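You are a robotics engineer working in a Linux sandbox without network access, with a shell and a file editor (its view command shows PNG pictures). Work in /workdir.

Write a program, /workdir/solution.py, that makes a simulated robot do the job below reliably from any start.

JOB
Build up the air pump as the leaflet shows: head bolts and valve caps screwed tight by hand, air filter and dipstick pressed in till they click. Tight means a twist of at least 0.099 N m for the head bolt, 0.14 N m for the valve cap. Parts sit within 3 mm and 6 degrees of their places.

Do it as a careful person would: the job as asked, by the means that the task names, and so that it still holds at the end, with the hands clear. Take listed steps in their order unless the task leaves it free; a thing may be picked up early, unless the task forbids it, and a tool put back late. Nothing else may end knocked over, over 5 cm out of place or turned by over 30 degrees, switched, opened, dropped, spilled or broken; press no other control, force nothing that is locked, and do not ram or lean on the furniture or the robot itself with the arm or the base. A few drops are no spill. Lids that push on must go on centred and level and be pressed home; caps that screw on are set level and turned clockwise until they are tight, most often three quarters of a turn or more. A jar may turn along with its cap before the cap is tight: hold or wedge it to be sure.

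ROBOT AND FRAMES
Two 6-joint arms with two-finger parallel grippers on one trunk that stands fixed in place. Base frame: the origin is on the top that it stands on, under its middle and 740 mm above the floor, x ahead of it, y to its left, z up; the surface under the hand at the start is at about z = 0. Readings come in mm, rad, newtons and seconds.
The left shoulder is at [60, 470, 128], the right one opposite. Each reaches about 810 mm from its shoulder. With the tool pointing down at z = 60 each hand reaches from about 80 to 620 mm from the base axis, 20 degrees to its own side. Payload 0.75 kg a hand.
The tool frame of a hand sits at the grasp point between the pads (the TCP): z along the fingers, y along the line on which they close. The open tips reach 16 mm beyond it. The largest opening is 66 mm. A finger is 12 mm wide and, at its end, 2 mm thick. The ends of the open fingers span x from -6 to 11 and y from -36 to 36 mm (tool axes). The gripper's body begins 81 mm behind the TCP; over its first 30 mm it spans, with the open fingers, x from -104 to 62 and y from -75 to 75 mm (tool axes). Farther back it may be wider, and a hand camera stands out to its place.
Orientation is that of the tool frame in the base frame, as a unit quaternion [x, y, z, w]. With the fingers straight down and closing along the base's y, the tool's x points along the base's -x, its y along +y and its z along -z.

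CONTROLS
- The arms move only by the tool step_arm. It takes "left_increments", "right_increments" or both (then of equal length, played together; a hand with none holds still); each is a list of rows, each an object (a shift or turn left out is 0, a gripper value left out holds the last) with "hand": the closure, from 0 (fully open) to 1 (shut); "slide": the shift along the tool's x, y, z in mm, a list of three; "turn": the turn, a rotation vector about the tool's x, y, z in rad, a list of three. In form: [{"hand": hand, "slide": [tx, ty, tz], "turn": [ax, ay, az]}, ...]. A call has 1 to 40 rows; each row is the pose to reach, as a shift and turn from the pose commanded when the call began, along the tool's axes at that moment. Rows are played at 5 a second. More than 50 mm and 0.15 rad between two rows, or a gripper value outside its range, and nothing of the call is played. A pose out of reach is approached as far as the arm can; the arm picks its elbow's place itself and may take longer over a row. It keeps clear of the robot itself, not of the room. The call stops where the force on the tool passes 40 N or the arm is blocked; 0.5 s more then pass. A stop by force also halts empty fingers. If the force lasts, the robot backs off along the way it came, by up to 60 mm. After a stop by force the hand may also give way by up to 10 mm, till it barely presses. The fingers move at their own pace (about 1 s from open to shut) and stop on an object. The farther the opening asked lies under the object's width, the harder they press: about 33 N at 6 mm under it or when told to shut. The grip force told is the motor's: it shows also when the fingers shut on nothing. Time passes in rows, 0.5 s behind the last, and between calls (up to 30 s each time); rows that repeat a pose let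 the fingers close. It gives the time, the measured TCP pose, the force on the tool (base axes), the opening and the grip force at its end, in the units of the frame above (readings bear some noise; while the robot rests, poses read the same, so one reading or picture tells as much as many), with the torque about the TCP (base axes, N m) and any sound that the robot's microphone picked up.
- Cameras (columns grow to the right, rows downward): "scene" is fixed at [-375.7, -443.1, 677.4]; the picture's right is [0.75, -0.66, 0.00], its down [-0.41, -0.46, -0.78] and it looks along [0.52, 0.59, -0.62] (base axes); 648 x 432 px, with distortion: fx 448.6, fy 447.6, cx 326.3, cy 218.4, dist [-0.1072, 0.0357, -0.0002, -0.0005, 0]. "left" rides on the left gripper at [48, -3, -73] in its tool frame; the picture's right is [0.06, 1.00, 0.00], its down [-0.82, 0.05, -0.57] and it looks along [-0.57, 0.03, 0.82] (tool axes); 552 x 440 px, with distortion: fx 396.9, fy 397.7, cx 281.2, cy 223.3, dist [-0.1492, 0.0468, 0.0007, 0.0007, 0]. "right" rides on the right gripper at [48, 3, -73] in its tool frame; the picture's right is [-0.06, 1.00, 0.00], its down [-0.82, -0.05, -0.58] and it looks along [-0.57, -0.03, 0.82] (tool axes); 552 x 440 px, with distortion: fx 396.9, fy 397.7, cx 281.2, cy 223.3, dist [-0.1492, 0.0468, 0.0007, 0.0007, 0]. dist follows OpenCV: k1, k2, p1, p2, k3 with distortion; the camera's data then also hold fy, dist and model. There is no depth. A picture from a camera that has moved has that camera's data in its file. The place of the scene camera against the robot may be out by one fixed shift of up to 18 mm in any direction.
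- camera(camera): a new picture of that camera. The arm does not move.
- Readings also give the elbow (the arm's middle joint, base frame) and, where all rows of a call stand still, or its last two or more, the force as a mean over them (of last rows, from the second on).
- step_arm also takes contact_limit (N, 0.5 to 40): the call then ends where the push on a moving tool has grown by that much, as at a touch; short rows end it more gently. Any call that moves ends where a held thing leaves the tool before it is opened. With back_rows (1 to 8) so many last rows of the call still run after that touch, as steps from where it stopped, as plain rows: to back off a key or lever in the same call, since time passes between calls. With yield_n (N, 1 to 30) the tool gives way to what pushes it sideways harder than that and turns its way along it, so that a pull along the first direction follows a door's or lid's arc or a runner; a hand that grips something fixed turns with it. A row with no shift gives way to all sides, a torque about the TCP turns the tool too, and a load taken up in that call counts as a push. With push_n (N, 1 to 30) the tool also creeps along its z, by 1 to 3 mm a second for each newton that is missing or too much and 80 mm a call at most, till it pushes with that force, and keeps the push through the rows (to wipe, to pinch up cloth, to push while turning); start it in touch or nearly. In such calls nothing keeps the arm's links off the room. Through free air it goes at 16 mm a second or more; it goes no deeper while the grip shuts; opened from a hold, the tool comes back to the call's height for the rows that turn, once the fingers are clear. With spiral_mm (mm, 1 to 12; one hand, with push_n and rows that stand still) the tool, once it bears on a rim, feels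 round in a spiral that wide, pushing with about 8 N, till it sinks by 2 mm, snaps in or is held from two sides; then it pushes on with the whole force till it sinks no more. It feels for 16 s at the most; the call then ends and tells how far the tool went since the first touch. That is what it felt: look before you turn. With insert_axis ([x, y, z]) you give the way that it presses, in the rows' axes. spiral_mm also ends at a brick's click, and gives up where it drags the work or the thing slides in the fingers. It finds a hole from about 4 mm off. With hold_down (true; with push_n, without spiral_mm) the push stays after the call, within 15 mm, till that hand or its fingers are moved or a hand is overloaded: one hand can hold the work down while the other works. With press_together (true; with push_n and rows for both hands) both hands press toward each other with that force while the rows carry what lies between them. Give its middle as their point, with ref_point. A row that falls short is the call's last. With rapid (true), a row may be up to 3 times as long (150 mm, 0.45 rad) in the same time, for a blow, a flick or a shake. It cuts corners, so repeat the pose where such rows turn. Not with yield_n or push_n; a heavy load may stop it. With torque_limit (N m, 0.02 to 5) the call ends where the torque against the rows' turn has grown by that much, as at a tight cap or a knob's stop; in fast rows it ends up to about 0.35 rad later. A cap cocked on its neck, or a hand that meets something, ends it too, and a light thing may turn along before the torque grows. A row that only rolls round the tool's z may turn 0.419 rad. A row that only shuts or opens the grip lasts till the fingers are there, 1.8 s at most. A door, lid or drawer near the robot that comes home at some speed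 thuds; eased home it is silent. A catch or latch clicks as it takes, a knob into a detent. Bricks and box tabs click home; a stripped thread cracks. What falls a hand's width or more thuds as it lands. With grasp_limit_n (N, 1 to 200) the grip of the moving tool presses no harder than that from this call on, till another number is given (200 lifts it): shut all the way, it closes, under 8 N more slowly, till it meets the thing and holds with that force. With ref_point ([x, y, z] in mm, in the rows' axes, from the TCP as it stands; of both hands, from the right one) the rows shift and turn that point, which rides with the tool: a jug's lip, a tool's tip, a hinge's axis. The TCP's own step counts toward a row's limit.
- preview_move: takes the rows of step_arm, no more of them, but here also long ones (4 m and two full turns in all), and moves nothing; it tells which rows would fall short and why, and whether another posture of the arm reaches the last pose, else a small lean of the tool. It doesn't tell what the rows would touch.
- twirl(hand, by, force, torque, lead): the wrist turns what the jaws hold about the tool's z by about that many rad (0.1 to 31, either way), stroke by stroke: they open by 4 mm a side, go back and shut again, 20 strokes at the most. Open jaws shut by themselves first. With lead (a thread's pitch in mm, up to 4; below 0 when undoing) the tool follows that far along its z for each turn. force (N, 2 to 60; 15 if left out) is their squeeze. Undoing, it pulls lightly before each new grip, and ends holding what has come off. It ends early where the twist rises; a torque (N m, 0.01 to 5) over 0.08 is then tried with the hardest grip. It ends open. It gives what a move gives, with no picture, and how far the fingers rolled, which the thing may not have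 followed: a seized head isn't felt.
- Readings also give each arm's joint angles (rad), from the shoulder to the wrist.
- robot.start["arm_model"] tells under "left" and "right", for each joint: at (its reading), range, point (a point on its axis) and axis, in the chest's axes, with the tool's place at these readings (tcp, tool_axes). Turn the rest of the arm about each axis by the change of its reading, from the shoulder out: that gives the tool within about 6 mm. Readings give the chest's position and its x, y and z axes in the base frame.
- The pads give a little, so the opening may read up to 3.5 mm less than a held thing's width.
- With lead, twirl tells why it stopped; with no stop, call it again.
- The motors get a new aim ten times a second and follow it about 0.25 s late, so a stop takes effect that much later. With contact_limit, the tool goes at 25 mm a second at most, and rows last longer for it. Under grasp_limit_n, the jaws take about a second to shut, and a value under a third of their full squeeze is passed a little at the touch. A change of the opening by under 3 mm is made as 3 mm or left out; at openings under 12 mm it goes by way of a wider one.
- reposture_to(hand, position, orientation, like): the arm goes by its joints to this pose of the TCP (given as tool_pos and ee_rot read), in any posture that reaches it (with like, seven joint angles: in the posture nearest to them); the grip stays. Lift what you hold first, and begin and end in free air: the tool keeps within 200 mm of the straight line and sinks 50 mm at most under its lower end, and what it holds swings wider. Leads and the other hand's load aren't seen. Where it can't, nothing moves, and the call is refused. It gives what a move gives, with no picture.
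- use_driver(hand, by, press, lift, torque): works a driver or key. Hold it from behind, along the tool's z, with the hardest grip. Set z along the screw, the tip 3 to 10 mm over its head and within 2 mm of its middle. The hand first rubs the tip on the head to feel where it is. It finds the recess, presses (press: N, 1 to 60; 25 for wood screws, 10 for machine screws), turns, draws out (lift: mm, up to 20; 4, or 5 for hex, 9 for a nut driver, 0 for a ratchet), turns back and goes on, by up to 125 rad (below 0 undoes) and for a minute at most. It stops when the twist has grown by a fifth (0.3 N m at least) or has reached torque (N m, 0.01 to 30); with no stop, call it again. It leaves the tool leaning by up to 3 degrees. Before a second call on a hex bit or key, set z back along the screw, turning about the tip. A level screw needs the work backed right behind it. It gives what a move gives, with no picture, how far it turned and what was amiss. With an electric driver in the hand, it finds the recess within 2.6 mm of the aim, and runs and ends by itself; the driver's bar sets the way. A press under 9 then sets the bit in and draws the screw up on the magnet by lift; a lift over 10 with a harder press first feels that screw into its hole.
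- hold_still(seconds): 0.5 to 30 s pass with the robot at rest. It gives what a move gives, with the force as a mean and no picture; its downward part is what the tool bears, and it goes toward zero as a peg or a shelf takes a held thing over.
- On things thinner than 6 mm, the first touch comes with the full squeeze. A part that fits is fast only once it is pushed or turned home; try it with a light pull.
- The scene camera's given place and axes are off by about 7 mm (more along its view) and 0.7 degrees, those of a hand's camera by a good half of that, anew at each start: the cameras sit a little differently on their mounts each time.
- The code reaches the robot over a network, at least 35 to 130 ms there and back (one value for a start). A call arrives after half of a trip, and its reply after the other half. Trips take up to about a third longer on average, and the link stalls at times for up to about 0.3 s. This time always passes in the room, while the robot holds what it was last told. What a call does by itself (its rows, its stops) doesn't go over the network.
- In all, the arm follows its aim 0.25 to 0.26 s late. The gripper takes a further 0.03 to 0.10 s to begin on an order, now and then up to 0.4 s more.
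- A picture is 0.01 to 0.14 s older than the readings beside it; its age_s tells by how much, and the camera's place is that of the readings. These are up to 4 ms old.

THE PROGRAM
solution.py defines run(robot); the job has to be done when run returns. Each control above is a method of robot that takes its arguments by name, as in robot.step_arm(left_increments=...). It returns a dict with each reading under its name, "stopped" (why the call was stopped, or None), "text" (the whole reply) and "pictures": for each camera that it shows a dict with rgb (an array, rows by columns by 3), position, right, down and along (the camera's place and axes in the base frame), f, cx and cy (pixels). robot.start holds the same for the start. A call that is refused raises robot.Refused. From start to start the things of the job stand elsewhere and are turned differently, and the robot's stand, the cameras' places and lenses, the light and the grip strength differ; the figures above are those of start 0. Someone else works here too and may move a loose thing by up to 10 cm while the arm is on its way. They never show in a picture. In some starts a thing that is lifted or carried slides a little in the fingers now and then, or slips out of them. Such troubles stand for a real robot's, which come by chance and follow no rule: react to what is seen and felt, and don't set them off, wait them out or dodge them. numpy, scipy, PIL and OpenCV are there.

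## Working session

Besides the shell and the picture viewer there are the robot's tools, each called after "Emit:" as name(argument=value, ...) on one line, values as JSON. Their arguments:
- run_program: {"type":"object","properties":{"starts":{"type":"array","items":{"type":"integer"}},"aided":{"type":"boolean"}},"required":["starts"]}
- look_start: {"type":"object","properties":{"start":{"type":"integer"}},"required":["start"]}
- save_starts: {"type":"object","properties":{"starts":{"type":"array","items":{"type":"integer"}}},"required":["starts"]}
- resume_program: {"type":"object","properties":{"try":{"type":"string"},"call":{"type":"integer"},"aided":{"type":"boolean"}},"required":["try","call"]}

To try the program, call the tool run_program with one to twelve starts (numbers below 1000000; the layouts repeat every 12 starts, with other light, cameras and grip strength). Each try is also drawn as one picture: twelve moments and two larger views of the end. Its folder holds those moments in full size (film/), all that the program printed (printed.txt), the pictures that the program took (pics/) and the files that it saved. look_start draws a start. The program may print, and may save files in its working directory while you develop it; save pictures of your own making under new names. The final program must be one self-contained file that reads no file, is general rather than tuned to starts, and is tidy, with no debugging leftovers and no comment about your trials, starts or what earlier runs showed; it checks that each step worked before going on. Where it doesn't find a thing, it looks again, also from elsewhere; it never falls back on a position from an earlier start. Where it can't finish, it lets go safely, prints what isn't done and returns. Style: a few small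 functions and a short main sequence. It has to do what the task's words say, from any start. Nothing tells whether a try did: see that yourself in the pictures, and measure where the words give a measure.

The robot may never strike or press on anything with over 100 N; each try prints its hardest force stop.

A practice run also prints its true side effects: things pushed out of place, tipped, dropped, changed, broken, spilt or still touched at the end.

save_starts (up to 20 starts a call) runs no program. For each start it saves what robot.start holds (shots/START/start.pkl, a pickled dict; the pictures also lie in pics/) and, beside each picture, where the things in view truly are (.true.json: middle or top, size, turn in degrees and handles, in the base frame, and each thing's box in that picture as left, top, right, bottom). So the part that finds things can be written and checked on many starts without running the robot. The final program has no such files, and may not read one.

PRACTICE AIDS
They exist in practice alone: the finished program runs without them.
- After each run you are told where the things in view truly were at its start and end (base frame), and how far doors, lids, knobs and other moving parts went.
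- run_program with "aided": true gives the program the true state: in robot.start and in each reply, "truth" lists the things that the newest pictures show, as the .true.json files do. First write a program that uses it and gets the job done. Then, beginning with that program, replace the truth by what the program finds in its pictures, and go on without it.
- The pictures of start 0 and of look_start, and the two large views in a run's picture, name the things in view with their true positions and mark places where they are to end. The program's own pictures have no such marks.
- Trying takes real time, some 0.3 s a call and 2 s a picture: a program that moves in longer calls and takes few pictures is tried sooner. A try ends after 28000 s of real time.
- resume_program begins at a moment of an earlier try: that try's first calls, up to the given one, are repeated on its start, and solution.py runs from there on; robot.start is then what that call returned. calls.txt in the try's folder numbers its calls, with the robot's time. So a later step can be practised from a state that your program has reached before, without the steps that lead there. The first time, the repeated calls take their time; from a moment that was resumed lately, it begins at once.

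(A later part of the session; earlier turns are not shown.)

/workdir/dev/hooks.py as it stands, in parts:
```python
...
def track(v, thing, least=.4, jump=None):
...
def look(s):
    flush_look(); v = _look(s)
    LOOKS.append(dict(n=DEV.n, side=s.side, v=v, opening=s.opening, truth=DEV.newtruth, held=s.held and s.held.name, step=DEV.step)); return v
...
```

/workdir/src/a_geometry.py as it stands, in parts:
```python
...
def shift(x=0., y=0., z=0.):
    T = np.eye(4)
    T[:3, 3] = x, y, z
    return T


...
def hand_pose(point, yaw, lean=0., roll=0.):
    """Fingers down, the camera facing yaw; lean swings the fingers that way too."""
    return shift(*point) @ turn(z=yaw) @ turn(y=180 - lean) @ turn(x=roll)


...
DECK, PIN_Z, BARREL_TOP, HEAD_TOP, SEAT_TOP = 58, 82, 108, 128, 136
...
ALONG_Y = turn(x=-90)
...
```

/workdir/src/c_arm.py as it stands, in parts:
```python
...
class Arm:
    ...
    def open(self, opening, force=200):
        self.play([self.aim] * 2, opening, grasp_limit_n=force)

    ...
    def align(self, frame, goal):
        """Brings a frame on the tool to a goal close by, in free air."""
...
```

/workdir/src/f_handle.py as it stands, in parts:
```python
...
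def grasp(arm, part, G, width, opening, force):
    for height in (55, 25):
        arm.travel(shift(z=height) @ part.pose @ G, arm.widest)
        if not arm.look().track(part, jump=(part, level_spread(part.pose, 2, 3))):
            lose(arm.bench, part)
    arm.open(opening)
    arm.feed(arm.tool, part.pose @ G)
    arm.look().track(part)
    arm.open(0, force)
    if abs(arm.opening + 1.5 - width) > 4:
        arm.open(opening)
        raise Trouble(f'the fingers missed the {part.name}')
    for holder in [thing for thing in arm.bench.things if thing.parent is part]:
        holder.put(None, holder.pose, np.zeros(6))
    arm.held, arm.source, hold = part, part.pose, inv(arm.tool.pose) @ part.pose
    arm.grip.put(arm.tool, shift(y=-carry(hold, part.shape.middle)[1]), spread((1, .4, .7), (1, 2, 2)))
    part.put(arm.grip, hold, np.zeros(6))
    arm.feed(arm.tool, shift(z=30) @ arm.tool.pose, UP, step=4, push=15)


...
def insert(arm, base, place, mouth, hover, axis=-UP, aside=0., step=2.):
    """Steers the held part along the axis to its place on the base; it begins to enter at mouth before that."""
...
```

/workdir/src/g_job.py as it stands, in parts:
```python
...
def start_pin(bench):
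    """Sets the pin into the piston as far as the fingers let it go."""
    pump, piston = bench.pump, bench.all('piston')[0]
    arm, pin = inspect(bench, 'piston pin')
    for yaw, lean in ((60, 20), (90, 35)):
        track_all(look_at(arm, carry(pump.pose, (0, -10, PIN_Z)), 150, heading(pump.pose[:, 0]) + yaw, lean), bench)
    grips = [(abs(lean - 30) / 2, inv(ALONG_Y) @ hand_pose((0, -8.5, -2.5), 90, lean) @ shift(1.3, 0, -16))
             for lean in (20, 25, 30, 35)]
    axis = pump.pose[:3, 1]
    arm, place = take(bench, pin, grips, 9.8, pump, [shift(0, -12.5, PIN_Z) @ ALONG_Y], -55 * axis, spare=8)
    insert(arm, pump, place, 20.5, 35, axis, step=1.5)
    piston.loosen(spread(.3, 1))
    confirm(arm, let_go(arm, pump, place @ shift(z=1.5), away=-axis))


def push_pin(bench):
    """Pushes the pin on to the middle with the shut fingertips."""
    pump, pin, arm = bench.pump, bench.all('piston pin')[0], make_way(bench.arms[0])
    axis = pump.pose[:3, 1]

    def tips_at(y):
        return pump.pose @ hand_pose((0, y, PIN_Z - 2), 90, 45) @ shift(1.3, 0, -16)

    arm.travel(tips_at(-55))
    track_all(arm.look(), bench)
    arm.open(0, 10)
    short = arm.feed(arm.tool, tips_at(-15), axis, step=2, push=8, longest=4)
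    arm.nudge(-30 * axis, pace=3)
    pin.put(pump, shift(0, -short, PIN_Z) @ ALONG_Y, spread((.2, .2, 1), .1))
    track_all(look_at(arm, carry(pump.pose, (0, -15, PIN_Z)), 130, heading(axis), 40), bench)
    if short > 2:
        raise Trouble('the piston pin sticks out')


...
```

```bash
cd /workdir; cat src/a_geometry.py; cat src/d_find.py
```

```text
"""Builds up the air pump of the leaflet with two soft arms.

The hand cameras match the edges of the parts' shapes. One Kalman filter
holds the places of all parts together with the errors of both arms and
cameras, so that a held part can be steered against the very hole it goes in.
Lengths are in mm; poses are 4 x 4 matrices.
"""
import collections
import functools
import itertools

import cv2
import numpy as np
from scipy.spatial import ConvexHull
from scipy.spatial.transform import Rotation

inv, norm = np.linalg.inv, np.linalg.norm
UP = np.array([0., 0., 1.])


class Trouble(Exception):
    """A step did not work out."""


# ---------------------------------------------------------------- geometry

def shift(x=0., y=0., z=0.):
    T = np.eye(4)
    T[:3, 3] = x, y, z
    return T


def twist(d):
    """The pose made of a shift d[:3] and a rotation vector d[3:]."""
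    T = shift(*d[:3])
    T[:3, :3] = cv2.Rodrigues(np.array(d[3:], float))[0]
    return T


def untwist(T):
    return np.r_[T[:3, 3], Rotation.from_matrix(T[:3, :3]).as_rotvec()]


def turn(x=0., y=0., z=0.):
    """A rotation vector in degrees, as a pose."""
    return twist(np.radians([0, 0, 0, x, y, z]))


def carry(T, points):
    return np.asarray(points) @ T[:3, :3].T + T[:3, 3]


def adjoint(T):
    R, p = T[:3, :3], T[:3, 3]
    return np.block([[R, np.cross(p, R.T).T], [np.zeros((3, 3)), R]])


def heading(v):
    return np.degrees(np.arctan2(v[1], v[0]))


def angle(a, b):
    return np.degrees(np.arccos(np.clip(a @ b / norm(a) / norm(b), -1, 1)))


def hand_pose(point, yaw, lean=0., roll=0.):
    """Fingers down, the camera facing yaw; lean swings the fingers that way too."""
    return shift(*point) @ turn(z=yaw) @ turn(y=180 - lean) @ turn(x=roll)


# ------------------------------------------------------------------ shapes
# An edge sample is (point, tangent, radius). With a radius it stands for the
# outline of a cylinder about that line, wherever it is seen from.

def ring(r, z, x=0., y=0., n=24):
    a = (np.arange(n) + .5) * 2 * np.pi / n
    return np.c_[x + r * np.cos(a), y + r * np.sin(a), z + 0 * a, -np.sin(a), np.cos(a), 0 * a, 0 * a]


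def line(a, b, n=8, radius=0.):
    a, b = np.array(a, float), np.array(b, float)
    t = (np.arange(n)[:, None] + .5) / n
    return np.c_[a + (b - a) * t, np.tile((b - a) / norm(b - a), (n, 1)), np.full(n, radius)]


def wall(r, z0, z1, x=0., y=0., n=6):
    return np.vstack([line((x, y, z0), (x, y, z1), n, s * r) for s in (-1, 1)])


def loop(corners, z, n=10, trim=.1):
    p = np.c_[np.array(corners, float), np.full(len(corners), z)]
    return np.vstack([line(a + trim * (b - a), b + trim * (a - b), n) for a, b in zip(p, np.roll(p, -1, 0))])


def carry_edges(T, edges):
    return np.c_[carry(T, edges[:, :3]), edges[:, 3:6] @ T[:3, :3].T, edges[:, 6]]


def rect(x0, x1, y0, y1):
    return [(x0, y0), (x1, y0), (x1, y1), (x0, y1)]


def polygon(r, n=16, x=0., y=0.):
    return [(x + r * np.cos(a), y + r * np.sin(a)) for a in np.arange(n) * 2 * np.pi / n]


def prism(corners, z0, z1):
    return np.array([(x, y, z) for x, y in corners for z in (z0, z1)], float)


def rod(r, z0, z1, x=0., y=0.):
    return prism(polygon(r, 16, x, y), z0, z1)


class Shape:
    """Edges to match, convex lumps that hide things or are in the way, and the edges that mark its turn."""

    def __init__(self, edges, lumps, marks=()):
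        self.edges, self.marks = (np.vstack([np.zeros((0, 7)), *parts]) for parts in ([*edges, *marks], marks))
        self.lumps = lumps
        hulls = [ConvexHull(v) for v in lumps]
        self.planes = [np.unique(hull.equations.round(4), axis=0) for hull in hulls]
        ribs = [hull.points[list(rib)] for hull in hulls
                for rib in {rib for face in hull.simplices for rib in itertools.combinations(sorted(face), 2)}]
        points = [np.linspace(a, b, int(norm(b - a) / 7) + 2) for a, b in ribs] + [lump.mean(0) for lump in lumps]
        self.cloud = np.unique(np.vstack(points).round(1), axis=0)
        self.low, self.high = self.cloud.min(0), self.cloud.max(0)
        self.middle = (self.low + self.high) / 2
        self.radius = norm(self.cloud - self.middle, axis=1).max()

    def hides(self, eye, points):
        hidden = np.zeros(len(points), bool)
        for planes in self.planes:
            rate = (points - eye) @ planes[:, :3].T
            t = -(planes[:, :3] @ eye + planes[:, 3] + .3) / np.where(rate == 0, 1e-9, rate)
            hidden |= np.where(rate < 0, t, 0).max(1).clip(0) < np.where(rate >= 0, t, 1).min(1).clip(max=1)
        return hidden

    def distance(self, points):
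        return np.min([(points @ p[:, :3].T + p[:, 3]).max(1) for p in self.planes], axis=0)

    def gap(self, other, T, enough):
        """The room between this shape and another one at T, if it is less than enough."""
        if norm(carry(T, other.middle) - self.middle) < self.radius + other.radius + enough:
            for a, points in ((self, carry(T, other.cloud)), (other, carry(inv(T), self.cloud))):
                points = points[((points > a.low - enough) & (points < a.high + enough)).all(1)]
                enough = a.distance(points).min(initial=enough)
        return enough


DECK, PIN_Z, BARREL_TOP, HEAD_TOP, SEAT_TOP = 58, 82, 108, 128, 136
BOLT_HOLES = [(22, 22), (-22, -22), (-22, 22), (22, -22)]
SEATS = [(0, 48), (0, -48)]
FILLER = (-47, 0, 37)
ALONG_Y = turn(x=-90)


def crankcase_shape():
    eye, pulley = shift(z=PIN_Z) @ ALONG_Y, shift(z=38.2) @ ALONG_Y
    deck, plate = rect(-33, 33, -37, 37), rect(-61.7, 45.4, -61.9, 61.9)
    edges = [ring(3.95, 57, x, y, 14) for x, y in BOLT_HOLES]
    edges += [ring(5.3, 14.5, x, y, 12) for x in (-51.3, 35.3) for y in (-51, 51)]
    edges += [ring(15.8, 57), loop(deck, DECK, 14), loop(plate, 7, 16, .05),
              ring(11.1, 37.1, -47, n=20), ring(4.8, 37.1, -47, n=12),
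              carry_edges(eye, np.vstack([ring(8.4, -5.9, n=16), ring(8.4, 5.9, n=16), wall(8.4, -5, 5, n=3)])),
              carry_edges(pulley, np.vstack([ring(26.8, 47.9, n=28), ring(26.8, 63, n=28)]))]
    lumps = [prism(deck, 0, 56.8), prism(rect(-36, 36, -44, 42), 0, 40), prism(plate, 0, 7), rod(11.1, 0, 37.1, -47),
             carry(eye, rod(8.4, -5.9, 5.9)), prism(rect(-7, 7, -5, 5), 50, 75), carry(pulley, rod(26.8, 47.9, 63))]
    return Shape(edges, lumps)


def piston_shape():
    a = (np.arange(16) + .5) * np.pi / 8
    x, z = 6.3 * np.cos(a), 16.9 + 6.3 * np.sin(a)
    holes = [np.c_[x, s * np.sqrt(18 ** 2 - x * x), z, -np.sin(a), 0 * a, np.cos(a), 0 * a] for s in (-1, 1)]
    return Shape([ring(16.8, 34, n=32), ring(18, 32.4, n=32), ring(18, .7, n=32), wall(18, 1, 32, n=8)],
                 [rod(18, .7, 32.4)], holes)


def barrel_shape():
    side = rect(-28.9, 28.9, -28.9, 28.9)
    edges = [ring(4.25, 49, x, y, 14) for x, y in BOLT_HOLES]
    edges += [ring(21.4, 50, n=32), ring(18, 49, n=32), loop(side, 49.9, 12), loop(side, .5, 12)]
    return Shape(edges, [prism(side, 0, 48.8)], [ring(1.5, 56, x, n=10) for x in (-24, 24)])


def head_shape():
    side = [(29, -29), (29, 29), (8.8, 61.4), (-8.8, 61.4), (-29, 29), (-29, -29), (-8.8, -61.4), (8.8, -61.4)]
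    edges = [ring(4.2, 19.2, x, y, 14) for x, y in BOLT_HOLES]
    edges += [ring(r, 28, x, y, 20) for x, y in SEATS for r in (10.1, 7.7)]
    edges += [ring(6.9, 19.8, n=20), loop(side, 19.8, 8), loop(side, .3, 5)]
    return Shape(edges, [prism(side, 0, 19)] + [rod(10.1, 0, 28, x, y) for x, y in SEATS])


def bolt_shape():
    head = polygon(7.5, 6)
    edges = [loop(head, 103.9, 4), loop(head, 83.5, 4), wall(3.5, 2, 83, n=20), ring(3.2, .3, n=12)]
    edges += [line((x, y, 85), (x, y, 103), 5) for x, y in head]
    return Shape(edges, [prism(head, 83.5, 103.9), rod(3.5, 0, 84)])


def finger_shape(opening):
    edges, lumps = [], []
    for s in (-1, 1):
        def at(x, y, z):
            return np.array([x, s * (opening / 2 + y), z])
        front, back, nail = at(8.6, 0, 16), at(-1.3, -.1, 15.7), at(8.6, 1.5, 16)
        heel, knuckle = at(-14.3, 3.5, -20), at(15.7, 17.5, -20)
        edges += [line(.85 * front + .15 * back, .1 * front + .9 * back, 6),
                  line(.94 * back + .06 * heel, 1.2 * heel - .2 * back, 12),
                  line(.9 * nail + .1 * knuckle, .2 * nail + .8 * knuckle, 12)]
        middle = [heel, knuckle, at(15.7, 3.5, -20), at(-14.3, 17.5, -20)]
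        lumps += [np.array([front, back, nail, at(-1.3, 1.5, 15.7)] + middle),
                  np.array(middle + [at(x, y, z) for x in (-23, 22) for y in (6, 38) for z in (-42, -70)])]
    return Shape(edges, lumps)


@functools.lru_cache(None)
def gripper_shape(opening):
    body = [prism(rect(-22, 22, -75, 75), -111, -81), prism(rect(20, 62, -10, 10), -100, -70),
            prism(rect(-104, -25, -22, 22), -165, -100), prism(polygon(33, 8), -240, -100)]
    return Shape([], finger_shape(opening).lumps + body)


SHAPES = {
    'crankcase': crankcase_shape(),
    'piston': piston_shape(),
    'piston pin': Shape([ring(4, z, n=12) for z in (-15, 15)] + [ring(4.87, z, n=16) for z in (-14.2, 14.2)]
                        + [wall(4.87, -14, 14, n=14)], [rod(4.87, -14.3, 14.3)]),
    'barrel': barrel_shape(),
    'head': head_shape(),
    'head bolt': bolt_shape(),
    'valve': Shape([ring(7.5, 12.5), ring(7.5, 1.3), wall(7.05, 5, 9, n=3)],
                   [rod(7.5, 11.5, 12.5), rod(7.05, 1, 13), rod(7.5, 1.3, 3)], [ring(6.35, 14, n=28)]),
    'valve spring': Shape([ring(7.25, 15), ring(5.4, 15), ring(7.25, .2), wall(7.1, 0, 14)], [rod(7.25, 0, 14.5)]),
    'valve cap': Shape([ring(13.5, 22, n=32), ring(15, 20, n=32), ring(15, 2, n=32), wall(15, 2, 19, n=8)],
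                       [rod(15, 2, 20)]),
    'air filter': Shape([ring(r, z, n=32) for r, z in ((19.9, 60), (21.9, 57.1), (21.9, 55.7), (20.7, 41.4), (21.9, 38.2))]
                        + [wall(8.6, 16, 32)],
                        [rod(21.9, 55.7, 57.1), rod(20.4, 41, 59), rod(21.9, 38.2, 41), rod(8.6, 0, 38)]),
    'dipstick': Shape([ring(8.15, 43), ring(10.1, 39.4), ring(10.1, 27.7), wall(10.1, 28, 38)],
                      [rod(10.1, 27.7, 39.4), rod(8.5, 39, 42), rod(2, 0, 28)]),
    'mast': Shape([], [rod(46, 0, 52), rod(38, 0, 110), carry(shift(z=100) @ turn(y=-21), prism(polygon(25, 8), 0, 400))]),
    'leaflet': Shape([], [np.array([(x, y, z) for x, z in ((0, 0), (96, 270), (200, 0)) for y in (-310, 310)])]),
    'rack': Shape([], [prism(rect(-16, 16, -22, 22), 0, 28)]),
    'cradle': Shape([], [prism(rect(-12, 12, -7, 7), 0, 15.5), prism(rect(-9, 9, -7, 7), 0, 18.5)]),
}


# ----------------------------------------------------------------- finding

def spins(T, step=15, span=360):
    """The pose turned about the upright through its origin, step by step."""
    return [shift(*T[:3, 3]) @ turn(z=a) @ shift(*-T[:3, 3]) @ T for a in np.arange(0, span, step) - span // 2 // step * step]


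Kind = collections.namedtuple('Kind', 'count rests holder', defaults=[None])
KINDS = {
    'barrel': Kind(1, spins(shift(), 10, 90)),
    'head': Kind(1, spins(shift(), 6, 180)),
    'piston': Kind(1, [shift()]),
    'air filter': Kind(1, [shift(z=20)], 'rack'),
    'valve cap': Kind(2, [shift()]),
    'valve spring': Kind(2, [shift()]),
    'head bolt': Kind(4, spins(shift(z=5), 20, 60), 'rack'),
    'piston pin': Kind(1, spins(shift(z=20.8) @ ALONG_Y, 15, 180), 'cradle'),
    'dipstick': Kind(1, [shift(z=4)], 'rack'),
    'valve': Kind(2, [shift()]),
}


def from_above(view, size=640, focus=380):
    """The picture as it would be if the camera looked straight down."""
    eye = view.camera.pose
    cx, cy = size / 2 - focus * eye[:2, 2] / eye[2, 2] * (-1, 1)
    u, v = np.meshgrid(np.arange(size) - cx, np.arange(size) - cy)
    pixels = view.picture.project(np.c_[u.ravel(), -v.ravel(), np.full(u.size, -focus)] @ eye[:3, :3])
    rgb = cv2.remap(view.picture.rgb, pixels.reshape(size, size, 2).astype(np.float32), None, cv2.INTER_CUBIC)
    return Picture(dict(rgb=rgb, f=focus, cx=cx, cy=cy, position=eye[:3, 3], right=(1, 0, 0), down=(0, -1, 0), along=-UP))


def guesses(plan, shape, rests, count):
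    """Poses that a part may have, from the outline of its top in a picture from above."""
    eye, half, scores, depths = plan.read_pose, plan.size[0] // 2, [], []
    for rest in rests:
        T = inv(eye) @ shift(*eye[:2, 3]) @ rest
        edges = carry_edges(T, shape.edges)
        points, pixels, normals = plan.outline(edges[np.abs(edges[:, 5]) < .5])
        top = ~shape.hides(inv(T)[:3, 3], carry(inv(T), points))
        depths.append(np.median(points[top, 2]))
        top &= points[:, 2] < depths[-1] + 8
        some = np.flatnonzero(top)[::top.sum() // 100 + 1]
        scores.append(plan.slide(pixels[some] - plan.centre + half, normals[some], half))
    best, which = np.max(scores, axis=0), np.argmax(scores, axis=0)
    v, u = np.nonzero((best == cv2.dilate(best, np.ones((15, 15)))) & (best > .3))
    places = (np.c_[u, v] - plan.centre) / plan.focus * (1, -1) * np.array(depths)[which[v, u], None] + eye[:2, 3]
    return [shift(*places[k]) @ rests[which[v[k], u[k]]] for k in np.argsort(-best[v, u])[:count]]


class Snapshot(View):
    """A view kept for later, with its camera taken as exact and with its guesses for the wanted parts."""

    def __init__(self, view, wanted):
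        belief, plan, fingers = Belief(), from_above(view), view.things[-1]
        super().__init__(view.picture, Frame(belief, None, view.camera.pose), [])
        self.probe, self.fingers = Frame(belief), Frame(belief, None, fingers.pose)
        self.fingers.shape = fingers.shape
        self.guesses = {name: guesses(plan, SHAPES[name], rests, 10) for name, rests in wanted.items()}

    def judge(self, name, T, things):
        """The match and the fitted pose of a guess, or None if too much of it is hidden."""
        self.probe.shape, self.things = SHAPES[name], things + [self.fingers]
        self.probe.put(None, T, level_spread(T, 3, 4))
        match, change, _ = self.fit(self.probe, 1) if self.shows(self.probe) else (0, None, None)
        if not match:
            return None
        T = self.probe.locate(change)[0]
        pixels = self.picture.project(carry(inv(self.camera.pose) @ T, SHAPES[name].cloud))
        return match * (self.picture.green(pixels) == (name == 'valve spring')), T


def is_free(bench, name, T):
    return bench.room(SHAPES[name], T, bench.all('rack', 'cradle', 'leaflet'), 0) > -3


def candidates(bench, views, name):
    """The (score, pose) of all that looks like the part in these views, the best first."""
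    found, tried = [], []
    for view in views:
        for T in view.guesses[name]:
            if any(norm(T[:2, 3] - other[:2, 3]) < 6 for other in tried) or not is_free(bench, name, T):
                continue
            first = view.judge(name, T, bench.things)
            if first and first[0] > .4:
                fits = [first] + list(filter(None, (v.judge(name, first[1], bench.things) for v in views if v is not view)))
                doubt = sum(.1 for other, place in bench.ruled_out if other == name and norm(place - T[:2, 3]) < 12)
                found.append(((sum(match for match, _ in fits) + .3) / (len(fits) + 1) - doubt, first[1]))
                tried += [T, first[1]]
    return sorted(found, key=lambda f: -f[0])
```

```bash
cd /workdir; cat src/b_belief.py; cat src/e_look.py
```

```text
# ------------------------------------------------------------------ belief

class Belief:
    """A Kalman filter over a tree of frames; each frame has six error terms."""

    def __init__(self):
        self.frames, self.cov = [], np.zeros((0, 0))

    def add(self, frame):
        self.frames.append(frame)
        self.cov = np.pad(self.cov, (0, 6))
        return slice(len(self.cov) - 6, len(self.cov))

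    def accept(self, change, cov):
        for frame in self.frames:
            frame.correct(change[frame.slot])
        self.cov = (cov + cov.T) / 2


def spread(mm, degrees):
    return np.r_[np.broadcast_to(mm, 3), np.radians(np.broadcast_to(degrees, 3))]


def level_spread(T, mm, degrees):
    """The same for a thing at T that can only slide and turn on a level top."""
    return np.sqrt(spread((mm, mm, .1), (.05, .05, degrees)) ** 2 @ np.kron(np.eye(2), T[:3, :3] ** 2))


class Frame:
    """An uncertain pose on a parent frame, or on the bench; it may have a shape."""

    def __init__(self, belief, parent=None, pose=np.eye(4), sigma=np.zeros(6), name=None):
        self.belief, self.slot = belief, belief.add(self)
        self.name, self.shape = name, SHAPES.get(name)
        self.put(parent, pose, sigma)

    def put(self, parent, pose, sigma):
        self.parent, self.local = parent, pose
        self.fade(0, sigma)

    def fade(self, keep, sigma):
        """Keeps a share of what is known about this frame, and fills up with sigma."""
        cov = self.belief.cov
        cov[self.slot] *= keep
        cov[:, self.slot] *= keep
        self.loosen(np.sqrt(1 - keep ** 2) * sigma)

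    def loosen(self, sigma):
        self.belief.cov[self.slot, self.slot] += np.diag(sigma ** 2)

    def correct(self, change):
        if change.any():
            self.local = self.local @ twist(change)

    def link(self, base, change):
        T = base @ self.local @ twist(change)
        return T, adjoint(T)

    def locate(self, change):
        """The pose under a change of the errors, and its rates by all the errors."""
        base, rates = self.parent.locate(change) if self.parent else (np.eye(4), np.zeros((6, len(change))))
        T, rates[:, self.slot] = self.link(base, change[self.slot])
        return T, rates

    @property
    def pose(self):
        return (self.parent.pose if self.parent else np.eye(4)) @ self.local


class Joints(Frame):
    """The six joints of an arm; their errors are offsets of the angles read."""
    USED = [0, 1, 3, 4, 5, 6]

    def __init__(self, belief, base, model, tcp):
        self.rest, self.limits = np.array(model['at'])[self.USED], np.array(model['range'])[self.USED]
        self.points = np.array(model['point'])[self.USED] + np.subtract(tcp, model['tcp'])
        self.axes = np.array(model['axis'])[self.USED]
        self.axes /= norm(self.axes, axis=1, keepdims=True)
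        self.end = shift(*tcp)
        self.end[:3, :3] = Rotation.from_matrix(np.transpose(model['tool_axes'])).as_matrix()
        self.read, self.offsets = self.rest.copy(), np.zeros(6)
        super().__init__(belief, base, self.end, np.radians([.7, .7, .7, 2.5, 2, 3.5]))

    def forward(self, q):
        T, rates = np.eye(4), np.zeros((6, 6))
        for j, (point, axis) in enumerate(zip(self.points, self.axes)):
            rates[3:, j], rates[:3, j] = T[:3, :3] @ axis, carry(T, point)
            step = twist(np.r_[0, 0, 0, axis * (q[j] - self.rest[j])])
            step[:3, 3] = point - step[:3, :3] @ point
            T = T @ step
        rates[:3] = np.cross(rates[:3].T, rates[3:].T).T
        return T @ self.end, rates

    def inverse(self, T, q):
        """The angles near q that give the pose, or None."""
        for _ in range(40):
            now, rates = self.forward(q)
            step = np.linalg.lstsq(rates, adjoint(now) @ untwist(inv(now) @ T), rcond=None)[0]
            q = q + step / max(1, np.abs(step).max() / .4)
            if np.abs(step).max() < 1e-5:
                return q
        return None

    def correct(self, change):
        self.offsets = self.offsets + change
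        self.local = self.forward(self.read + self.offsets)[0]

    def link(self, base, change):
        T, rates = self.forward(self.read + self.offsets + change)
        return base @ T, adjoint(base) @ rates


# ---------------------------------------------------------------- pictures

class Picture:
    """A camera picture with its lens and its colour gradients."""
    BINS = 12

    def __init__(self, data):
        self.rgb = data['rgb']
        self.size = np.array(self.rgb.shape[1::-1])
        self.focus = np.array([data['f'], data.get('fy', data['f'])])
        self.centre = np.array([data['cx'], data['cy']])
        self.dist = np.array(data.get('dist', np.zeros(5)), float)
        self.read_pose = shift(*data['position'])
        self.read_pose[:3, :3] = Rotation.from_matrix(np.c_[data['right'], data['down'], data['along']]).as_matrix()
        r, g, b = cv2.split(16 * np.sqrt(self.rgb.astype(np.float32) + 8))
        tones = cv2.GaussianBlur(cv2.merge([(r + g + b) / 3, 1.5 * (r - g), .6 * (r + g - 2 * b)]), (0, 0), .8)
        self.gx, self.gy = cv2.Sobel(tones, -1, 1, 0) / 8, cv2.Sobel(tones, -1, 0, 1) / 8

    def project(self, points):
        k, x = self.dist, points[:, :2] / points[:, 2:].clip(1)
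        r2 = (x ** 2).sum(1, keepdims=True).clip(max=2)
        bent = x * (1 + k[0] * r2 + k[1] * r2 ** 2) + 2 * x.prod(1, keepdims=True) * k[2:4] + (r2 + 2 * x ** 2) * k[3:1:-1]
        return bent * self.focus + self.centre

    def rays(self, pixels):
        x = (np.reshape(pixels, (-1, 1, 2)) - self.centre) / self.focus
        x = cv2.undistortPoints(x, np.eye(3), self.dist).reshape(-1, 2)
        return np.c_[x, np.ones(len(x))] / np.hypot(1, norm(x, axis=1, keepdims=True))

    def inside(self, points, pixels, margin=4):
        return (points[:, 2] > 20) & (pixels > margin).all(1) & (pixels < self.size - 1 - margin).all(1)

    def outline(self, edges):
        """Edges in the camera's frame as points in space, pixels and pixel normals."""
        points, tangent, radius = edges[:, :3], edges[:, 3:6], edges[:, 6:]
        side = np.cross(tangent, points)
        reach = norm(side, axis=1, keepdims=True) + 1e-9
        k = (radius / reach).clip(-.99, .99)
        points = points + radius * (side * np.sqrt(1 - k * k) + np.cross(tangent, side) * k) / reach
        pixels = self.project(points)
        along = self.project(points + .1 * tangent) - pixels
        return points, pixels, along[:, ::-1] * [1, -1] / (norm(along, axis=1, keepdims=True) + 1e-9)

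    def edges_near(self, pixels, normals, reach):
        """How far along each normal the likeliest edge lies, and how clear it is (0 to 1)."""
        s = np.arange(-reach - .5, reach + .6, .5)
        nx, ny = normals[:, :1, None], normals[:, 1:, None]
        gx = gy = 0
        for aside in (-1, 0, 1):
            at = (pixels + aside * normals[:, ::-1] * [1, -1])[:, None] + s[:, None] * normals[:, None]
            gx = gx + cv2.remap(self.gx, at.astype(np.float32), None, cv2.INTER_LINEAR) / 3
            gy = gy + cv2.remap(self.gy, at.astype(np.float32), None, cv2.INTER_LINEAR) / 3
        across = norm(gx * nx + gy * ny, axis=2)
        clean = (across - norm(gx * ny - gy * nx, axis=2)).clip(0)[:, 1:-1]
        clean *= (across[:, 1:-1] >= across[:, :-2]) & (across[:, 1:-1] > across[:, 2:])
        i, j = np.arange(len(pixels)), (np.sqrt(clean) * np.exp(-1.4 * (s[1:-1] / reach) ** 2)).argmax(1)
        a, b, c = across[i, j], across[i, j + 1], across[i, j + 2]
        offset = s[j + 1] + .25 * ((a - c) / (a - 2 * b + c).clip(max=-1e-6)).clip(-1, 1)
        return offset, clean[i, j] ** 2 / (clean[i, j] ** 2 + 2.5 ** 2)

    def edge_maps(self):
        """For each direction, how clear an edge passes close by each pixel."""
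        g = [norm(self.gx * float(np.cos(a)) + self.gy * float(np.sin(a)), axis=2)
             for a in np.arange(self.BINS) * np.pi / self.BINS]
        clean = [(g[k] - g[k - self.BINS // 2]).clip(0) for k in range(self.BINS)]
        return [cv2.GaussianBlur(cv2.dilate(c / (c + 4), np.ones((3, 3))), (0, 0), 1.2) for c in clean]

    def green(self, pixels):
        """Whether there is much green among these pixels."""
        r, g, b = cv2.remap(self.rgb, pixels[:, None].astype(np.float32), None, cv2.INTER_LINEAR)[:, 0].T.astype(float)
        return np.mean(g > 1.1 * np.maximum(r, b) + 5) > .15

    def slide(self, pixels, normals, reach):
        """The match of an outline for each shift of up to reach pixels."""
        score = np.zeros((2 * reach + 1, 2 * reach + 1), np.float32)
        bins = np.round(np.arctan2(normals[:, 1], normals[:, 0]) / np.pi * self.BINS).astype(int) % self.BINS
        for k, (u, v) in zip(bins, pixels.round().astype(int) - reach):
            patch = self.edge_maps[k][max(v, 0):max(v + 2 * reach + 1, 0), max(u, 0):max(u + 2 * reach + 1, 0)]
            score[max(-v, 0):, max(-u, 0):][:patch.shape[0], :patch.shape[1]] += patch - .15
        return score / len(pixels) + .15


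class View:
    """A picture just taken by a camera frame, with the things that may show in it."""

    def __init__(self, picture, camera, things):
        self.picture, self.camera, self.things, self.belief = picture, camera, things, camera.belief

    def relative(self, thing, change):
        """The thing's pose in the camera's frame, and its rates there."""
        (eye, eye_rates), (T, rates) = self.camera.locate(change), thing.locate(change)
        return inv(eye) @ T, adjoint(inv(eye)) @ (rates - eye_rates)

    def seen(self, thing, T, points, pixels):
        """Which points of a thing at T are in the picture and hidden by nothing."""
        ok = self.picture.inside(points, pixels)
        to_camera = inv(self.camera.pose)
        for other in [thing] + [t for t in self.things if t is not thing]:
            place = T if other is thing else to_camera @ other.pose
            middle = carry(place, other.shape.middle)
            t = (points @ middle / (points ** 2).sum(1)).clip(0, 1)
            near = ok & (norm(points * t[:, None] - middle, axis=1) < other.shape.radius)
            if near.any():
                ok[near] = ~other.shape.hides(inv(place)[:3, 3], carry(inv(place), points[near]))
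        return ok

    def shown(self, thing, T, edges=None):
        edges = thing.shape.edges if edges is None else edges
        points, pixels, normals = self.picture.outline(carry_edges(T, edges))
        ok = self.seen(thing, T, points, pixels)
        return edges[ok], points[ok], pixels[ok], normals[ok]

    def shows(self, thing):
        """Whether the picture holds most of the side of the thing that faces the camera."""
        T = inv(self.camera.pose) @ thing.pose
        points = self.picture.outline(carry_edges(T, thing.shape.edges))[0]
        return len(self.shown(thing, T)[0]) > .7 * (~thing.shape.hides(inv(T)[:3, 3], carry(inv(T), points))).sum()

    def clarity(self, thing, T):
        """How clearly the thing's marks show where they would be if it stood at T (0 to 1)."""
        _, _, pixels, normals = self.shown(thing, inv(self.camera.pose) @ T, thing.shape.marks)
        if len(pixels) < 10:
            return 0.
        offset, clear = self.picture.edges_near(pixels, normals, 3)
        return np.mean(clear * np.exp(-(offset / 2) ** 2))

    def pixel_rates(self, points, pixels):
        rates = np.stack([self.picture.project(points + .01 * e) - pixels for e in np.eye(3)], axis=2) / .01
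        return np.concatenate([rates, np.cross(points[:, None], rates)], axis=2)

    def solve(self, thing, change, edges, goals, weights, scale, rounds):
        """The change of the errors that brings these edges onto their goals."""
        cov = self.belief.cov
        for _ in range(rounds):
            T, rates = self.relative(thing, change)
            points, pixels, normals = self.picture.outline(carry_edges(T, edges))
            J = np.einsum('ni,nij->nj', normals, self.pixel_rates(points, pixels))
            miss = ((goals - pixels) * normals).sum(1)
            w = weights / (1 + (miss / scale) ** 2) ** 2 / max(1.5, scale) ** 2
            H = J.T @ (w[:, None] * J)
            gain = cov @ rates.T @ inv(np.eye(6) + H @ rates @ cov @ rates.T)
            change = gain @ (J.T @ (w * miss) + H @ rates @ change)
        return change, cov - gain @ H @ rates @ cov

    def starts(self, thing, count):
        """Changes of the errors to begin a fit from, after a search as wide as the doubt."""
        zero = np.zeros(len(self.belief.cov))
        T, rates = self.relative(thing, zero)
        edges, points, pixels, _ = self.shown(thing, T)
        if len(edges) < 12:
            return []
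        doubt, J = rates @ self.belief.cov @ rates.T, self.pixel_rates(points, pixels)
        width = np.sqrt(np.einsum('nij,jk,nik->n', J, doubt, J).mean())
        if width < 1.5:
            return [zero]
        drift = J.mean(0) @ doubt @ J.mean(0).T + np.eye(2)
        bend = np.sqrt(np.einsum('nij,jk,nik->n', J - J.mean(0), doubt, J - J.mean(0)).mean())
        reach = int(min(3.5 * np.sqrt(drift.diagonal().max()) + 2, 120))
        grid = np.stack(np.meshgrid(*[np.arange(-reach, reach + 1)] * 2), axis=2)
        penalty = .006 * np.einsum('uvi,ij,uvj->uv', grid, inv(drift), grid)
        edges, found = edges[::len(edges) // 130 + 1], []
        centre = self.picture.outline(carry_edges(T, edges))[1].mean(0)
        draws = np.random.default_rng(0).multivariate_normal(np.zeros(6), doubt, int(min(4 * bend ** 2, 150)) + 1,
                                                             check_valid='ignore')
        for draw in np.vstack([np.zeros(6), 1.2 * draws]):
            _, pixels, normals = self.picture.outline(carry_edges(twist(draw) @ T, edges))
            pixels += centre - pixels.mean(0)
            score = self.picture.slide(pixels, normals, reach) - penalty
            found.append((score.max(), pixels + grid.reshape(-1, 2)[score.argmax()]))
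        found.sort(key=lambda f: -f[0])
        return [self.solve(thing, zero, edges, goals, np.full(len(edges), 1e4), 300, 4)[0] for _, goals in found[:count]]

    def refine(self, thing, change):
        """Fits the thing's edges; gives the match (0 to 1), the change and its covariance."""
        for reach in (6, 4, 3, 2, 2):
            edges, _, pixels, normals = self.shown(thing, self.relative(thing, change)[0])
            if len(edges) < 12:
                return 0., change, None
            offset, clear = self.picture.edges_near(pixels, normals, reach)
            change, cov = self.solve(thing, change, edges, pixels + offset[:, None] * normals, clear, reach / 2, 2)
        return float(np.mean(clear * np.exp(-(offset / 1.3) ** 2))), change, cov

    def fit(self, thing, count=3):
        fits = [self.refine(thing, change) for change in self.starts(thing, count)]
        return max(fits, key=lambda f: f[0], default=(0., None, None))

    def track(self, thing, least=.4, jump=None):
        """Takes the thing's fit into the belief if it matches; it may have jumped by (frame, sigma)."""
        match, change, cov = self.fit(thing)
        if jump:
            before = self.belief.cov.copy()
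            jump[0].loosen(jump[1])
            far = self.fit(thing, 6)
            self.belief.cov = before
            if far[0] > match + .05:
                match, change, cov = far
        if match >= least:
            self.belief.accept(change, cov)
        self.match = match
        return match >= least


# ----------------------------------------------------------------- looking

def choose(arm, choices, opening, without=(), least=0):
    """Of the choices (cost, tool poses, ...), the cheapest one with room that the arm reaches, or None."""
    def key(T):
        return (T.round(2) + 0).tobytes()

    poses = {key(T): T for choice in choices for T in choice[1]}
    efforts = {k: effort(arm, T) for k, T in poses.items()}
    rooms = {k: arm.room(T, opening, without) for k, T in poses.items() if efforts[k] < np.inf}
    ranking = []
    for choice in choices:
        keys = [key(T) for T in choice[1]]
        room = min(rooms.get(k, -np.inf) for k in keys)
        if room > least:
            ranking.append((choice[0] + 2 * np.mean([efforts[k] for k in keys]) - room, keys, choice))
    reached = {}
    for _, keys, choice in sorted(ranking, key=lambda entry: entry[0]):
        for k in keys:
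            if k not in reached and len(reached) < 60 and all(reached.get(other, True) for other in keys):
                reached[k] = arm.reaches(poses[k])
        if all(reached.get(k) for k in keys):
            return choice
    return None


def effort(arm, T):
    """A small cost for a turned wrist, a leaning hand and a stretched arm."""
    q = arm.angles(T)
    return np.inf if q is None else abs(arm.swing(T)[1]) / 40 + angle(T[:3, 2], -UP) / 8 + 20 * max(.95 - q[2], 0)


def park(*arms):
    for arm in arms:
        rest = hand_pose((230, 400 * arm.sign, 260), -30 * arm.sign)
        if norm((rest - arm.tool.pose)[:3, 3]) > 30:
            arm.travel(rest, arm.widest)


def make_way(arm):
    park(*(other for other in arm.bench.arms if other is not arm))
    return arm


def middle(part):
    return carry(part.pose, part.shape.middle)


def look_at(arm, point, distance, yaw=None, lean=-10):
    """Looks at a point from as near the given side as the arm can."""
    yaw = arm.swing(shift(*point))[0] if yaw is None else yaw
    choices = [(abs(a) / 6 + abs(b) / 3, [arm.viewpoint(point, yaw + a, lean + b, distance)])
               for a in range(-160, 181, 20) for b in (-15, 0, 15)]
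    choice = choose(make_way(arm), choices, arm.widest, least=10)
    if choice:
        arm.travel(choice[1][0], arm.widest)
    return arm.look()


def track_all(view, bench):
    """Takes the pump and the loose parts that show well into the belief."""
    for thing in [bench.pump] + [thing for thing in bench.things if thing.name in KINDS]:
        if thing is bench.pump or thing.parent is bench.pump:
            view.track(thing)
        elif thing.parent is None and view.shows(thing):
            view.track(thing, .5)


def overviews(arm, turn_no):
    """Views of the arm's half of the bench from above; in each round they are taken from elsewhere."""
    aside, yaw = ((0, 0), (45, 60), (-45, -60))[turn_no % 3]
    for x, y in ((150, 70), (10, 130), (10, 290), (110, 260), (220, 310), (220, 170)):
        yield look_at(arm, np.array([x + aside, (y + abs(aside)) * arm.sign, 0]), 310, (yaw - 90) * arm.sign, -20)


def find_pump(bench):
    pump = Frame(bench.belief, name='crankcase')
    for turn_no, arm in itertools.product(range(3), bench.arms):
        for view in overviews(arm, turn_no):
            for guess in guesses(from_above(view), pump.shape, spins(shift(), 6), 2):
                for T in spins(guess, 180):
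                    pump.put(None, T, level_spread(T, 20, 5))
                    if view.shows(pump) and view.track(pump, .62):
                        return pump
    raise Trouble('the crankcase was not found')


def calibrate(arm):
    """Looks at the crankcase from several sides, which shows the errors of the arm."""
    pump = arm.bench.pump
    for yaw, lean, distance in ((0, -20, 230), (-60, -10, 180), (-100, 10, 170), (0, 15, 160),
                                (60, -10, 180), (100, 10, 170), (0, -15, 150)):
        look_at(arm, carry(pump.pose, (0, 0, DECK)), distance, arm.swing(pump.pose)[0] + yaw, lean).track(pump)


def find_parts(bench):
    """Looks over the bench till the place of every part is known."""
    def missing():
        return [name for name, kind in KINDS.items() if len(bench.all(name)) < kind.count]

    views = []
    for turn_no in range(3):
        if not missing():
            return
        for arm in bench.arms:
            for view in overviews(arm, turn_no + len(bench.ruled_out)):
                track_all(view, bench)
                views.append(Snapshot(view, {name: KINDS[name].rests for name in missing()}))
        for name in missing():
            for score, T in candidates(bench, views, name):
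                if score > .42 and name in missing() and is_free(bench, name, T):
                    part = bench.add(name, T, level_spread(T, 5, 5))
                    if KINDS[name].holder:
                        bench.add(KINDS[name].holder, inv(T) @ shift(*T[:2, 3]), parent=part)
    if missing():
        raise Trouble('not found: ' + ', '.join(missing()))


def inspect(bench, name):
    """Has a close look at a loose part of that name; gives the nearer arm and the part."""
    part = next(part for part in bench.all(name) if part.parent is None)
    bench.things.append(bench.things.pop(bench.things.index(part)))
    arm = bench.nearest_first(part)[0]
    for lean in (-10, 10):
        view = look_at(arm, middle(part), 190, lean=lean)
        if view.track(part, .5, jump=(part, level_spread(part.pose, 8, 8))):
            track_all(view, bench)
            return arm, part
    lose(bench, part)


def lose(bench, part):
    bench.ruled_out.append((part.name, part.pose[:2, 3]))
    bench.forget(part)
    raise Trouble(f'the {part.name} is not where it was')


def turn_by_marks(view, part, poses):
    """Gives the part the one of these poses in which its marks show, if there is one."""
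    clarity, T = max(((view.clarity(part, T), T) for T in poses), key=lambda pair: pair[0])
    if clarity > .45:
        part.put(None, T, level_spread(T, 1, 3))
    return clarity > .45 and view.track(part)
```

```bash
cd /workdir; cat dev/build.py; ls dev; cat dev/hooks.py 2>/dev/null | head -220; cat dev/z.py
```

```text
import sys,glob,re
# usage: build.py step1 step2 ... [key=value]   (from=<try>:<call>)
src=''.join(open(f).read() for f in sorted(glob.glob('/workdir/src/*.py')))
opt={'steps':[a for a in sys.argv[1:] if '=' not in a.split('(')[0]]}
for a in sys.argv[1:]:
    if '=' in a.split('(')[0]:
        k,v=a.split('=',1)
        if k=='from':
            t,c=v.split(':'); opt['state']=glob.glob(f'/workdir/runs/{t}/state_{c}_*.pkl')[0]; opt['call']=int(c)
        else: opt[k]=int(v)
if opt['steps']:
    src+=f'\nOPT = {opt!r}\n'+open('/workdir/dev/hooks.py').read()+open('/workdir/dev/extra.py').read()
compile(src,'solution.py','exec')
open('/workdir/solution.py','w').write(src); print(opt,len(src.splitlines()))
G.json
G2.json
an1.py
an2.py
b1.pkl
b2.pkl
build.py
bundle.py
cal.py
ex_base.py
ex_kin.py
extra.py
extra_bolts.py
extra_press.py
extra_small.py
f1.pkl
geo.py
hooks.py
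lib.py
selfrows.pkl
sheet.py
t1.py
t10.py
t11.py
t12.py
t13.py
t14.py
t15.py
t16.py
t17.py
t18.py
t19.py
t2.py
t20.py
t3.py
t4.py
t5.py
t6.py
t7.py
t8.py
t9.py
tune.py
z.py


# ===================================================================== DEV
import pickle, time, os, io, traceback
np.set_printoptions(linewidth=200, precision=2, suppress=True, floatmode='fixed')
NAMES = {'cylinder barrel': 'barrel', 'cylinder head': 'head', 'brass valve': 'valve'}
LOGF = open('log.txt', 'w')
def log(*a):
    LOGF.write(f'[{DEV.n}] ' + ' '.join(map(str, a)) + '\n'); LOGF.flush()
_print = print
def print(*a):
    log('PRINT', *a); _print(f'[{DEV.n}]', *a)
class DevRobot:
    def __init__(s, robot, n=0):
        s.robot, s.n, s.start, s.bench, s.lastpic, s.newtruth, s.Refused, s.step, s.rep = robot, n, robot.start, None, 0, [], robot.Refused, 0, robot.start
    def __getattr__(s, name):
        f = getattr(s.robot, name)
        def call(**kw):
            s.n += 1
            rep = f(**kw)
            if name == 'camera':
                s.lastpic = s.n; s.newtruth = rep.get('truth') or []
                if isinstance(s.newtruth, dict): s.newtruth = s.newtruth.get('things', [])
            elif name == 'preview_move':
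                if 'every row' not in rep['text']: log('preview', rep['text'][:120])
            elif name != 'step_arm' or rep['stopped'] or 'short' in rep['text'] or 'heard' in rep['text'] or 'out of reach' in rep['text']:
                log('TEXT', name, {k: v for k, v in kw.items() if 'incr' not in k}, ' | '.join(l for l in rep['text'].split('\n') if not l.startswith(('left', 'right', 'chest', 'clock')))[:400])
            if name == 'step_arm': s.rep = rep
            return rep
        return call
def dev_pose(T):
    return f'{T[:3,3]} r{np.degrees(untwist(T)[3:])}'
_play = Arm.play
def play(s, aims, opening=None, **o):
    flush_look(); done = _play(s, aims, opening, **o); rep = DEV.rep
    f = s.held or s.tool
    T = f.pose if not s.bench.pump else inv(s.bench.pump.pose) @ f.pose
    log(s.side[0], len(aims), f.name or 'tcp', T[:3, 3], 'z', T[:2, 2] * 57.3, f'yaw {(facing(s.tool.pose)+180)%360-180:.0f}', 'lag', (s.aim - s.read)[:3, 3], 'F', s.force.round(), f'M {s.moment[2]:.2f} w', s.opening, rep[s.side + '_finger_force'])
    return done
Arm.play = play
_track = View.track
def track(v, thing, least=.4, jump=None):
    before = inv(v.camera.pose) @ thing.pose
    ok = _track(v, thing, least, jump); match = v.match
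    after = inv(v.camera.pose) @ thing.pose
    if match > 0 or jump:
        pump = DEV.bench.pump if DEV.bench else None
        held = thing.parent is not None and thing.parent.parent is not None and thing.name
        ref = thing.parent.parent.pose if held else pump.pose if pump and thing.parent is pump else np.eye(4)
        log('  track', 'held' if held else 'loose' if thing.parent is None else 'on', thing.name, f'{match:.2f}', 'moved', v.camera.pose[:3, :3] @ (after - before)[:3, 3], 'at', dev_pose(inv(ref) @ thing.pose))
    return ok
View.track = track
_clarity = View.clarity
def clarity(v, thing, T):
    c = _clarity(v, thing, T); v.__dict__.setdefault('cl', []).append(round(float(c), 2)); return c
View.clarity = clarity
_look = Arm.look
LOOKS = []
def flush_look():
    if LOOKS and 'v' in LOOKS[-1]:
        v = LOOKS[-1].pop('v'); LOOKS[-1].update(cam=v.camera.pose, things=[(t.name, t.pose) for t in v.things], tool=v.camera.parent.pose)
        if hasattr(v, 'cl'): log('  clarity', v.cl)
def look(s):
    flush_look(); v = _look(s)
    LOOKS.append(dict(n=DEV.n, side=s.side, v=v, opening=s.opening, truth=DEV.newtruth, held=s.held and s.held.name, step=DEV.step)); return v
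Arm.look = look
def tell(name, near=None):
    near = DEV.bench.pump.pose[:2, 3] if near is None else near
    got = [(o['centre'], o['yaw'], o.get('tilt'), o['foot_top_z']) for o in DEV.newtruth if NAMES.get(o['name'], o['name']) == name and norm(np.array(o['centre'][:2]) - near) < 65]
    if got: log('TRUTH', name, got)
_sits = sits
def sits(arm, part, wanted):
    r = _sits(arm, part, wanted); log('SITS', part.name, r, (part.local - wanted)[:3, 3], f'{angle(part.local[:3, 2], wanted[:3, 2]):.1f}'); tell(part.name); return r
_candidates = candidates
def candidates(bench, views, name):
    r = _candidates(bench, views, name); log('CAND', name, ' '.join(f'{s:.2f}@{T[0,3]:.0f},{T[1,3]:.0f},{T[2,3]:.0f}' for s, T in r[:9])); return r
_choose = choose
def choose(arm, choices, opening, without=(), least=0):
    c = _choose(arm, choices, opening, without, least)
    if c is None: log('NOCHOICE', arm.side, len(choices))
    elif len(c) > 2: log('CHOICE', arm.side, [f'{arm.room(T, opening, without):.1f}/{arm.swing(T)[1]:.0f}/{angle(T[:3, 2], -UP):.0f}' for T in c[1]])
    return c
class Pk(pickle.Pickler):
    def persistent_id(s, o):
        if o is DEV: return ('dev',)
        if isinstance(o, type) and globals().get(o.__name__) is o and o.__module__ == Bench.__module__: return ('cls', o.__name__)
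        if isinstance(o, Shape): return ('shape', next((k for k, v in SHAPES.items() if v is o), None))
    def reducer_override(s, o):
        if type(o).__module__ == Bench.__module__ and not isinstance(o, type): return (object.__new__, (type(o),), o.__dict__)
        return NotImplemented
class Upk(pickle.Unpickler):
    def persistent_load(s, p):
        return DEV if p[0] == 'dev' else globals()[p[1]] if p[0] == 'cls' else SHAPES.get(p[1])
_attempt = attempt
def attempt(bench, step, *args):
    flush_look(); pickle.dump(LOOKS, open('looks.pkl', 'wb'))
    if DEV.step >= OPT.get('until', 99): raise SystemExit
    Pk(open(f'state_{DEV.n}_{DEV.step}.pkl', 'wb')).dump(bench)
    log('=== step', DEV.step, step.__name__, args, f'clock {DEV.rep["clock"]:.0f} real {time.time() - DEV.t0:.0f} cpu {time.process_time():.0f}')
    _attempt(bench, step, *args)
    if step is push_pin: tell('piston pin'); tell('piston'); log('TRUTH', [o['centre'] for o in DEV.newtruth if o['name'] == 'crankcase'])
    DEV.step += 1
_Bench_init = Bench.__init__
def bench_init(s, robot):
    _Bench_init(s, robot); DEV.bench = s
Bench.__init__ = bench_init
_run = run
def run(robot):
    global DEV
    DEV = DevRobot(robot, OPT.get('call', 0)); DEV.t0 = time.time()
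    try:
        if 'state' in OPT:
            bench = DEV.bench = Upk(open(OPT['state'], 'rb')).load()
            DEV.step = int(OPT['state'][:-4].split('_')[-1])
            for code in OPT['steps']:
                if code != 'all': exec(code, globals(), dict(bench=bench))
            if 'all' in OPT['steps']:
                for step in STEPS[DEV.step:]: attempt(bench, *step)
                park(*bench.arms); print('The pump is built up.')
        else:
            _run(DEV)
    except SystemExit:
        pass
    except Exception:
        log(traceback.format_exc()); _print(traceback.format_exc()[-300:])
    flush_look(); pickle.dump(LOOKS, open('looks.pkl', 'wb'))
exec(open('/workdir/dev/lib.py').read())
# z.py run name half lo hi [gamma]   (name '-' = whole pictures)
run,name,half,lo,hi=sys.argv[1:6]; L=[l for l in looks(run) if int(lo)<=l['n']<=int(hi)]
if name=='-': sheet([overlay(l) for l in L],'/workdir/v/s.png',min(len(L),4),float(half))
else: sheet([zoom(l,name,float(half),gamma=float(sys.argv[6]) if len(sys.argv)>6 else 1) for l in L if any(n==name for n,_ in l['things'])],'/workdir/v/s.png',min(len(L),6))
```

```bash
cd /workdir; python3 - <<'E'
import re
def sub(f,a,b):
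    s=open(f).read(); assert s.count(a)==1,(f,a,s.count(a)); open(f,'w').write(s.replace(a,b))
sub('src/g_job.py',"hand_pose((0, -8.5, -2.5), 90, lean)","hand_pose((0, -10, -.8), 90, lean)")
sub('src/g_job.py',"[shift(0, -12.5, PIN_Z) @ ALONG_Y], -55 * axis, spare=8)\n    insert(arm, pump, place, 20.5,","[shift(0, -12, PIN_Z) @ ALONG_Y], -55 * axis, spare=8)\n    insert(arm, pump, place, 21,")
sub('src/g_job.py',"tips_at(-15), axis","tips_at(-15.6), axis")
sub('src/f_handle.py',"    arm.look().track(part)\n    arm.open(0, force)","    arm.look().track(part)\n    arm.align(arm.tool, part.pose @ G)\n    arm.open(0, force)")
E
python3 dev/build.py all; cat dev/extra.py | head; grep -h "=== step" runs/027_start11/log.txt
```

```text
{'steps': ['all']} 1548

[68] === step 0 fit_piston () clock 84 real 68 cpu 12
[191] === step 1 start_pin () clock 228 real 224 cpu 54
[270] === step 2 push_pin () clock 309 real 305 cpu 61
[291] === step 3 fit_barrel () clock 331 real 325 cpu 62
[378] === step 4 fit_head () clock 421 real 438 cpu 69
```

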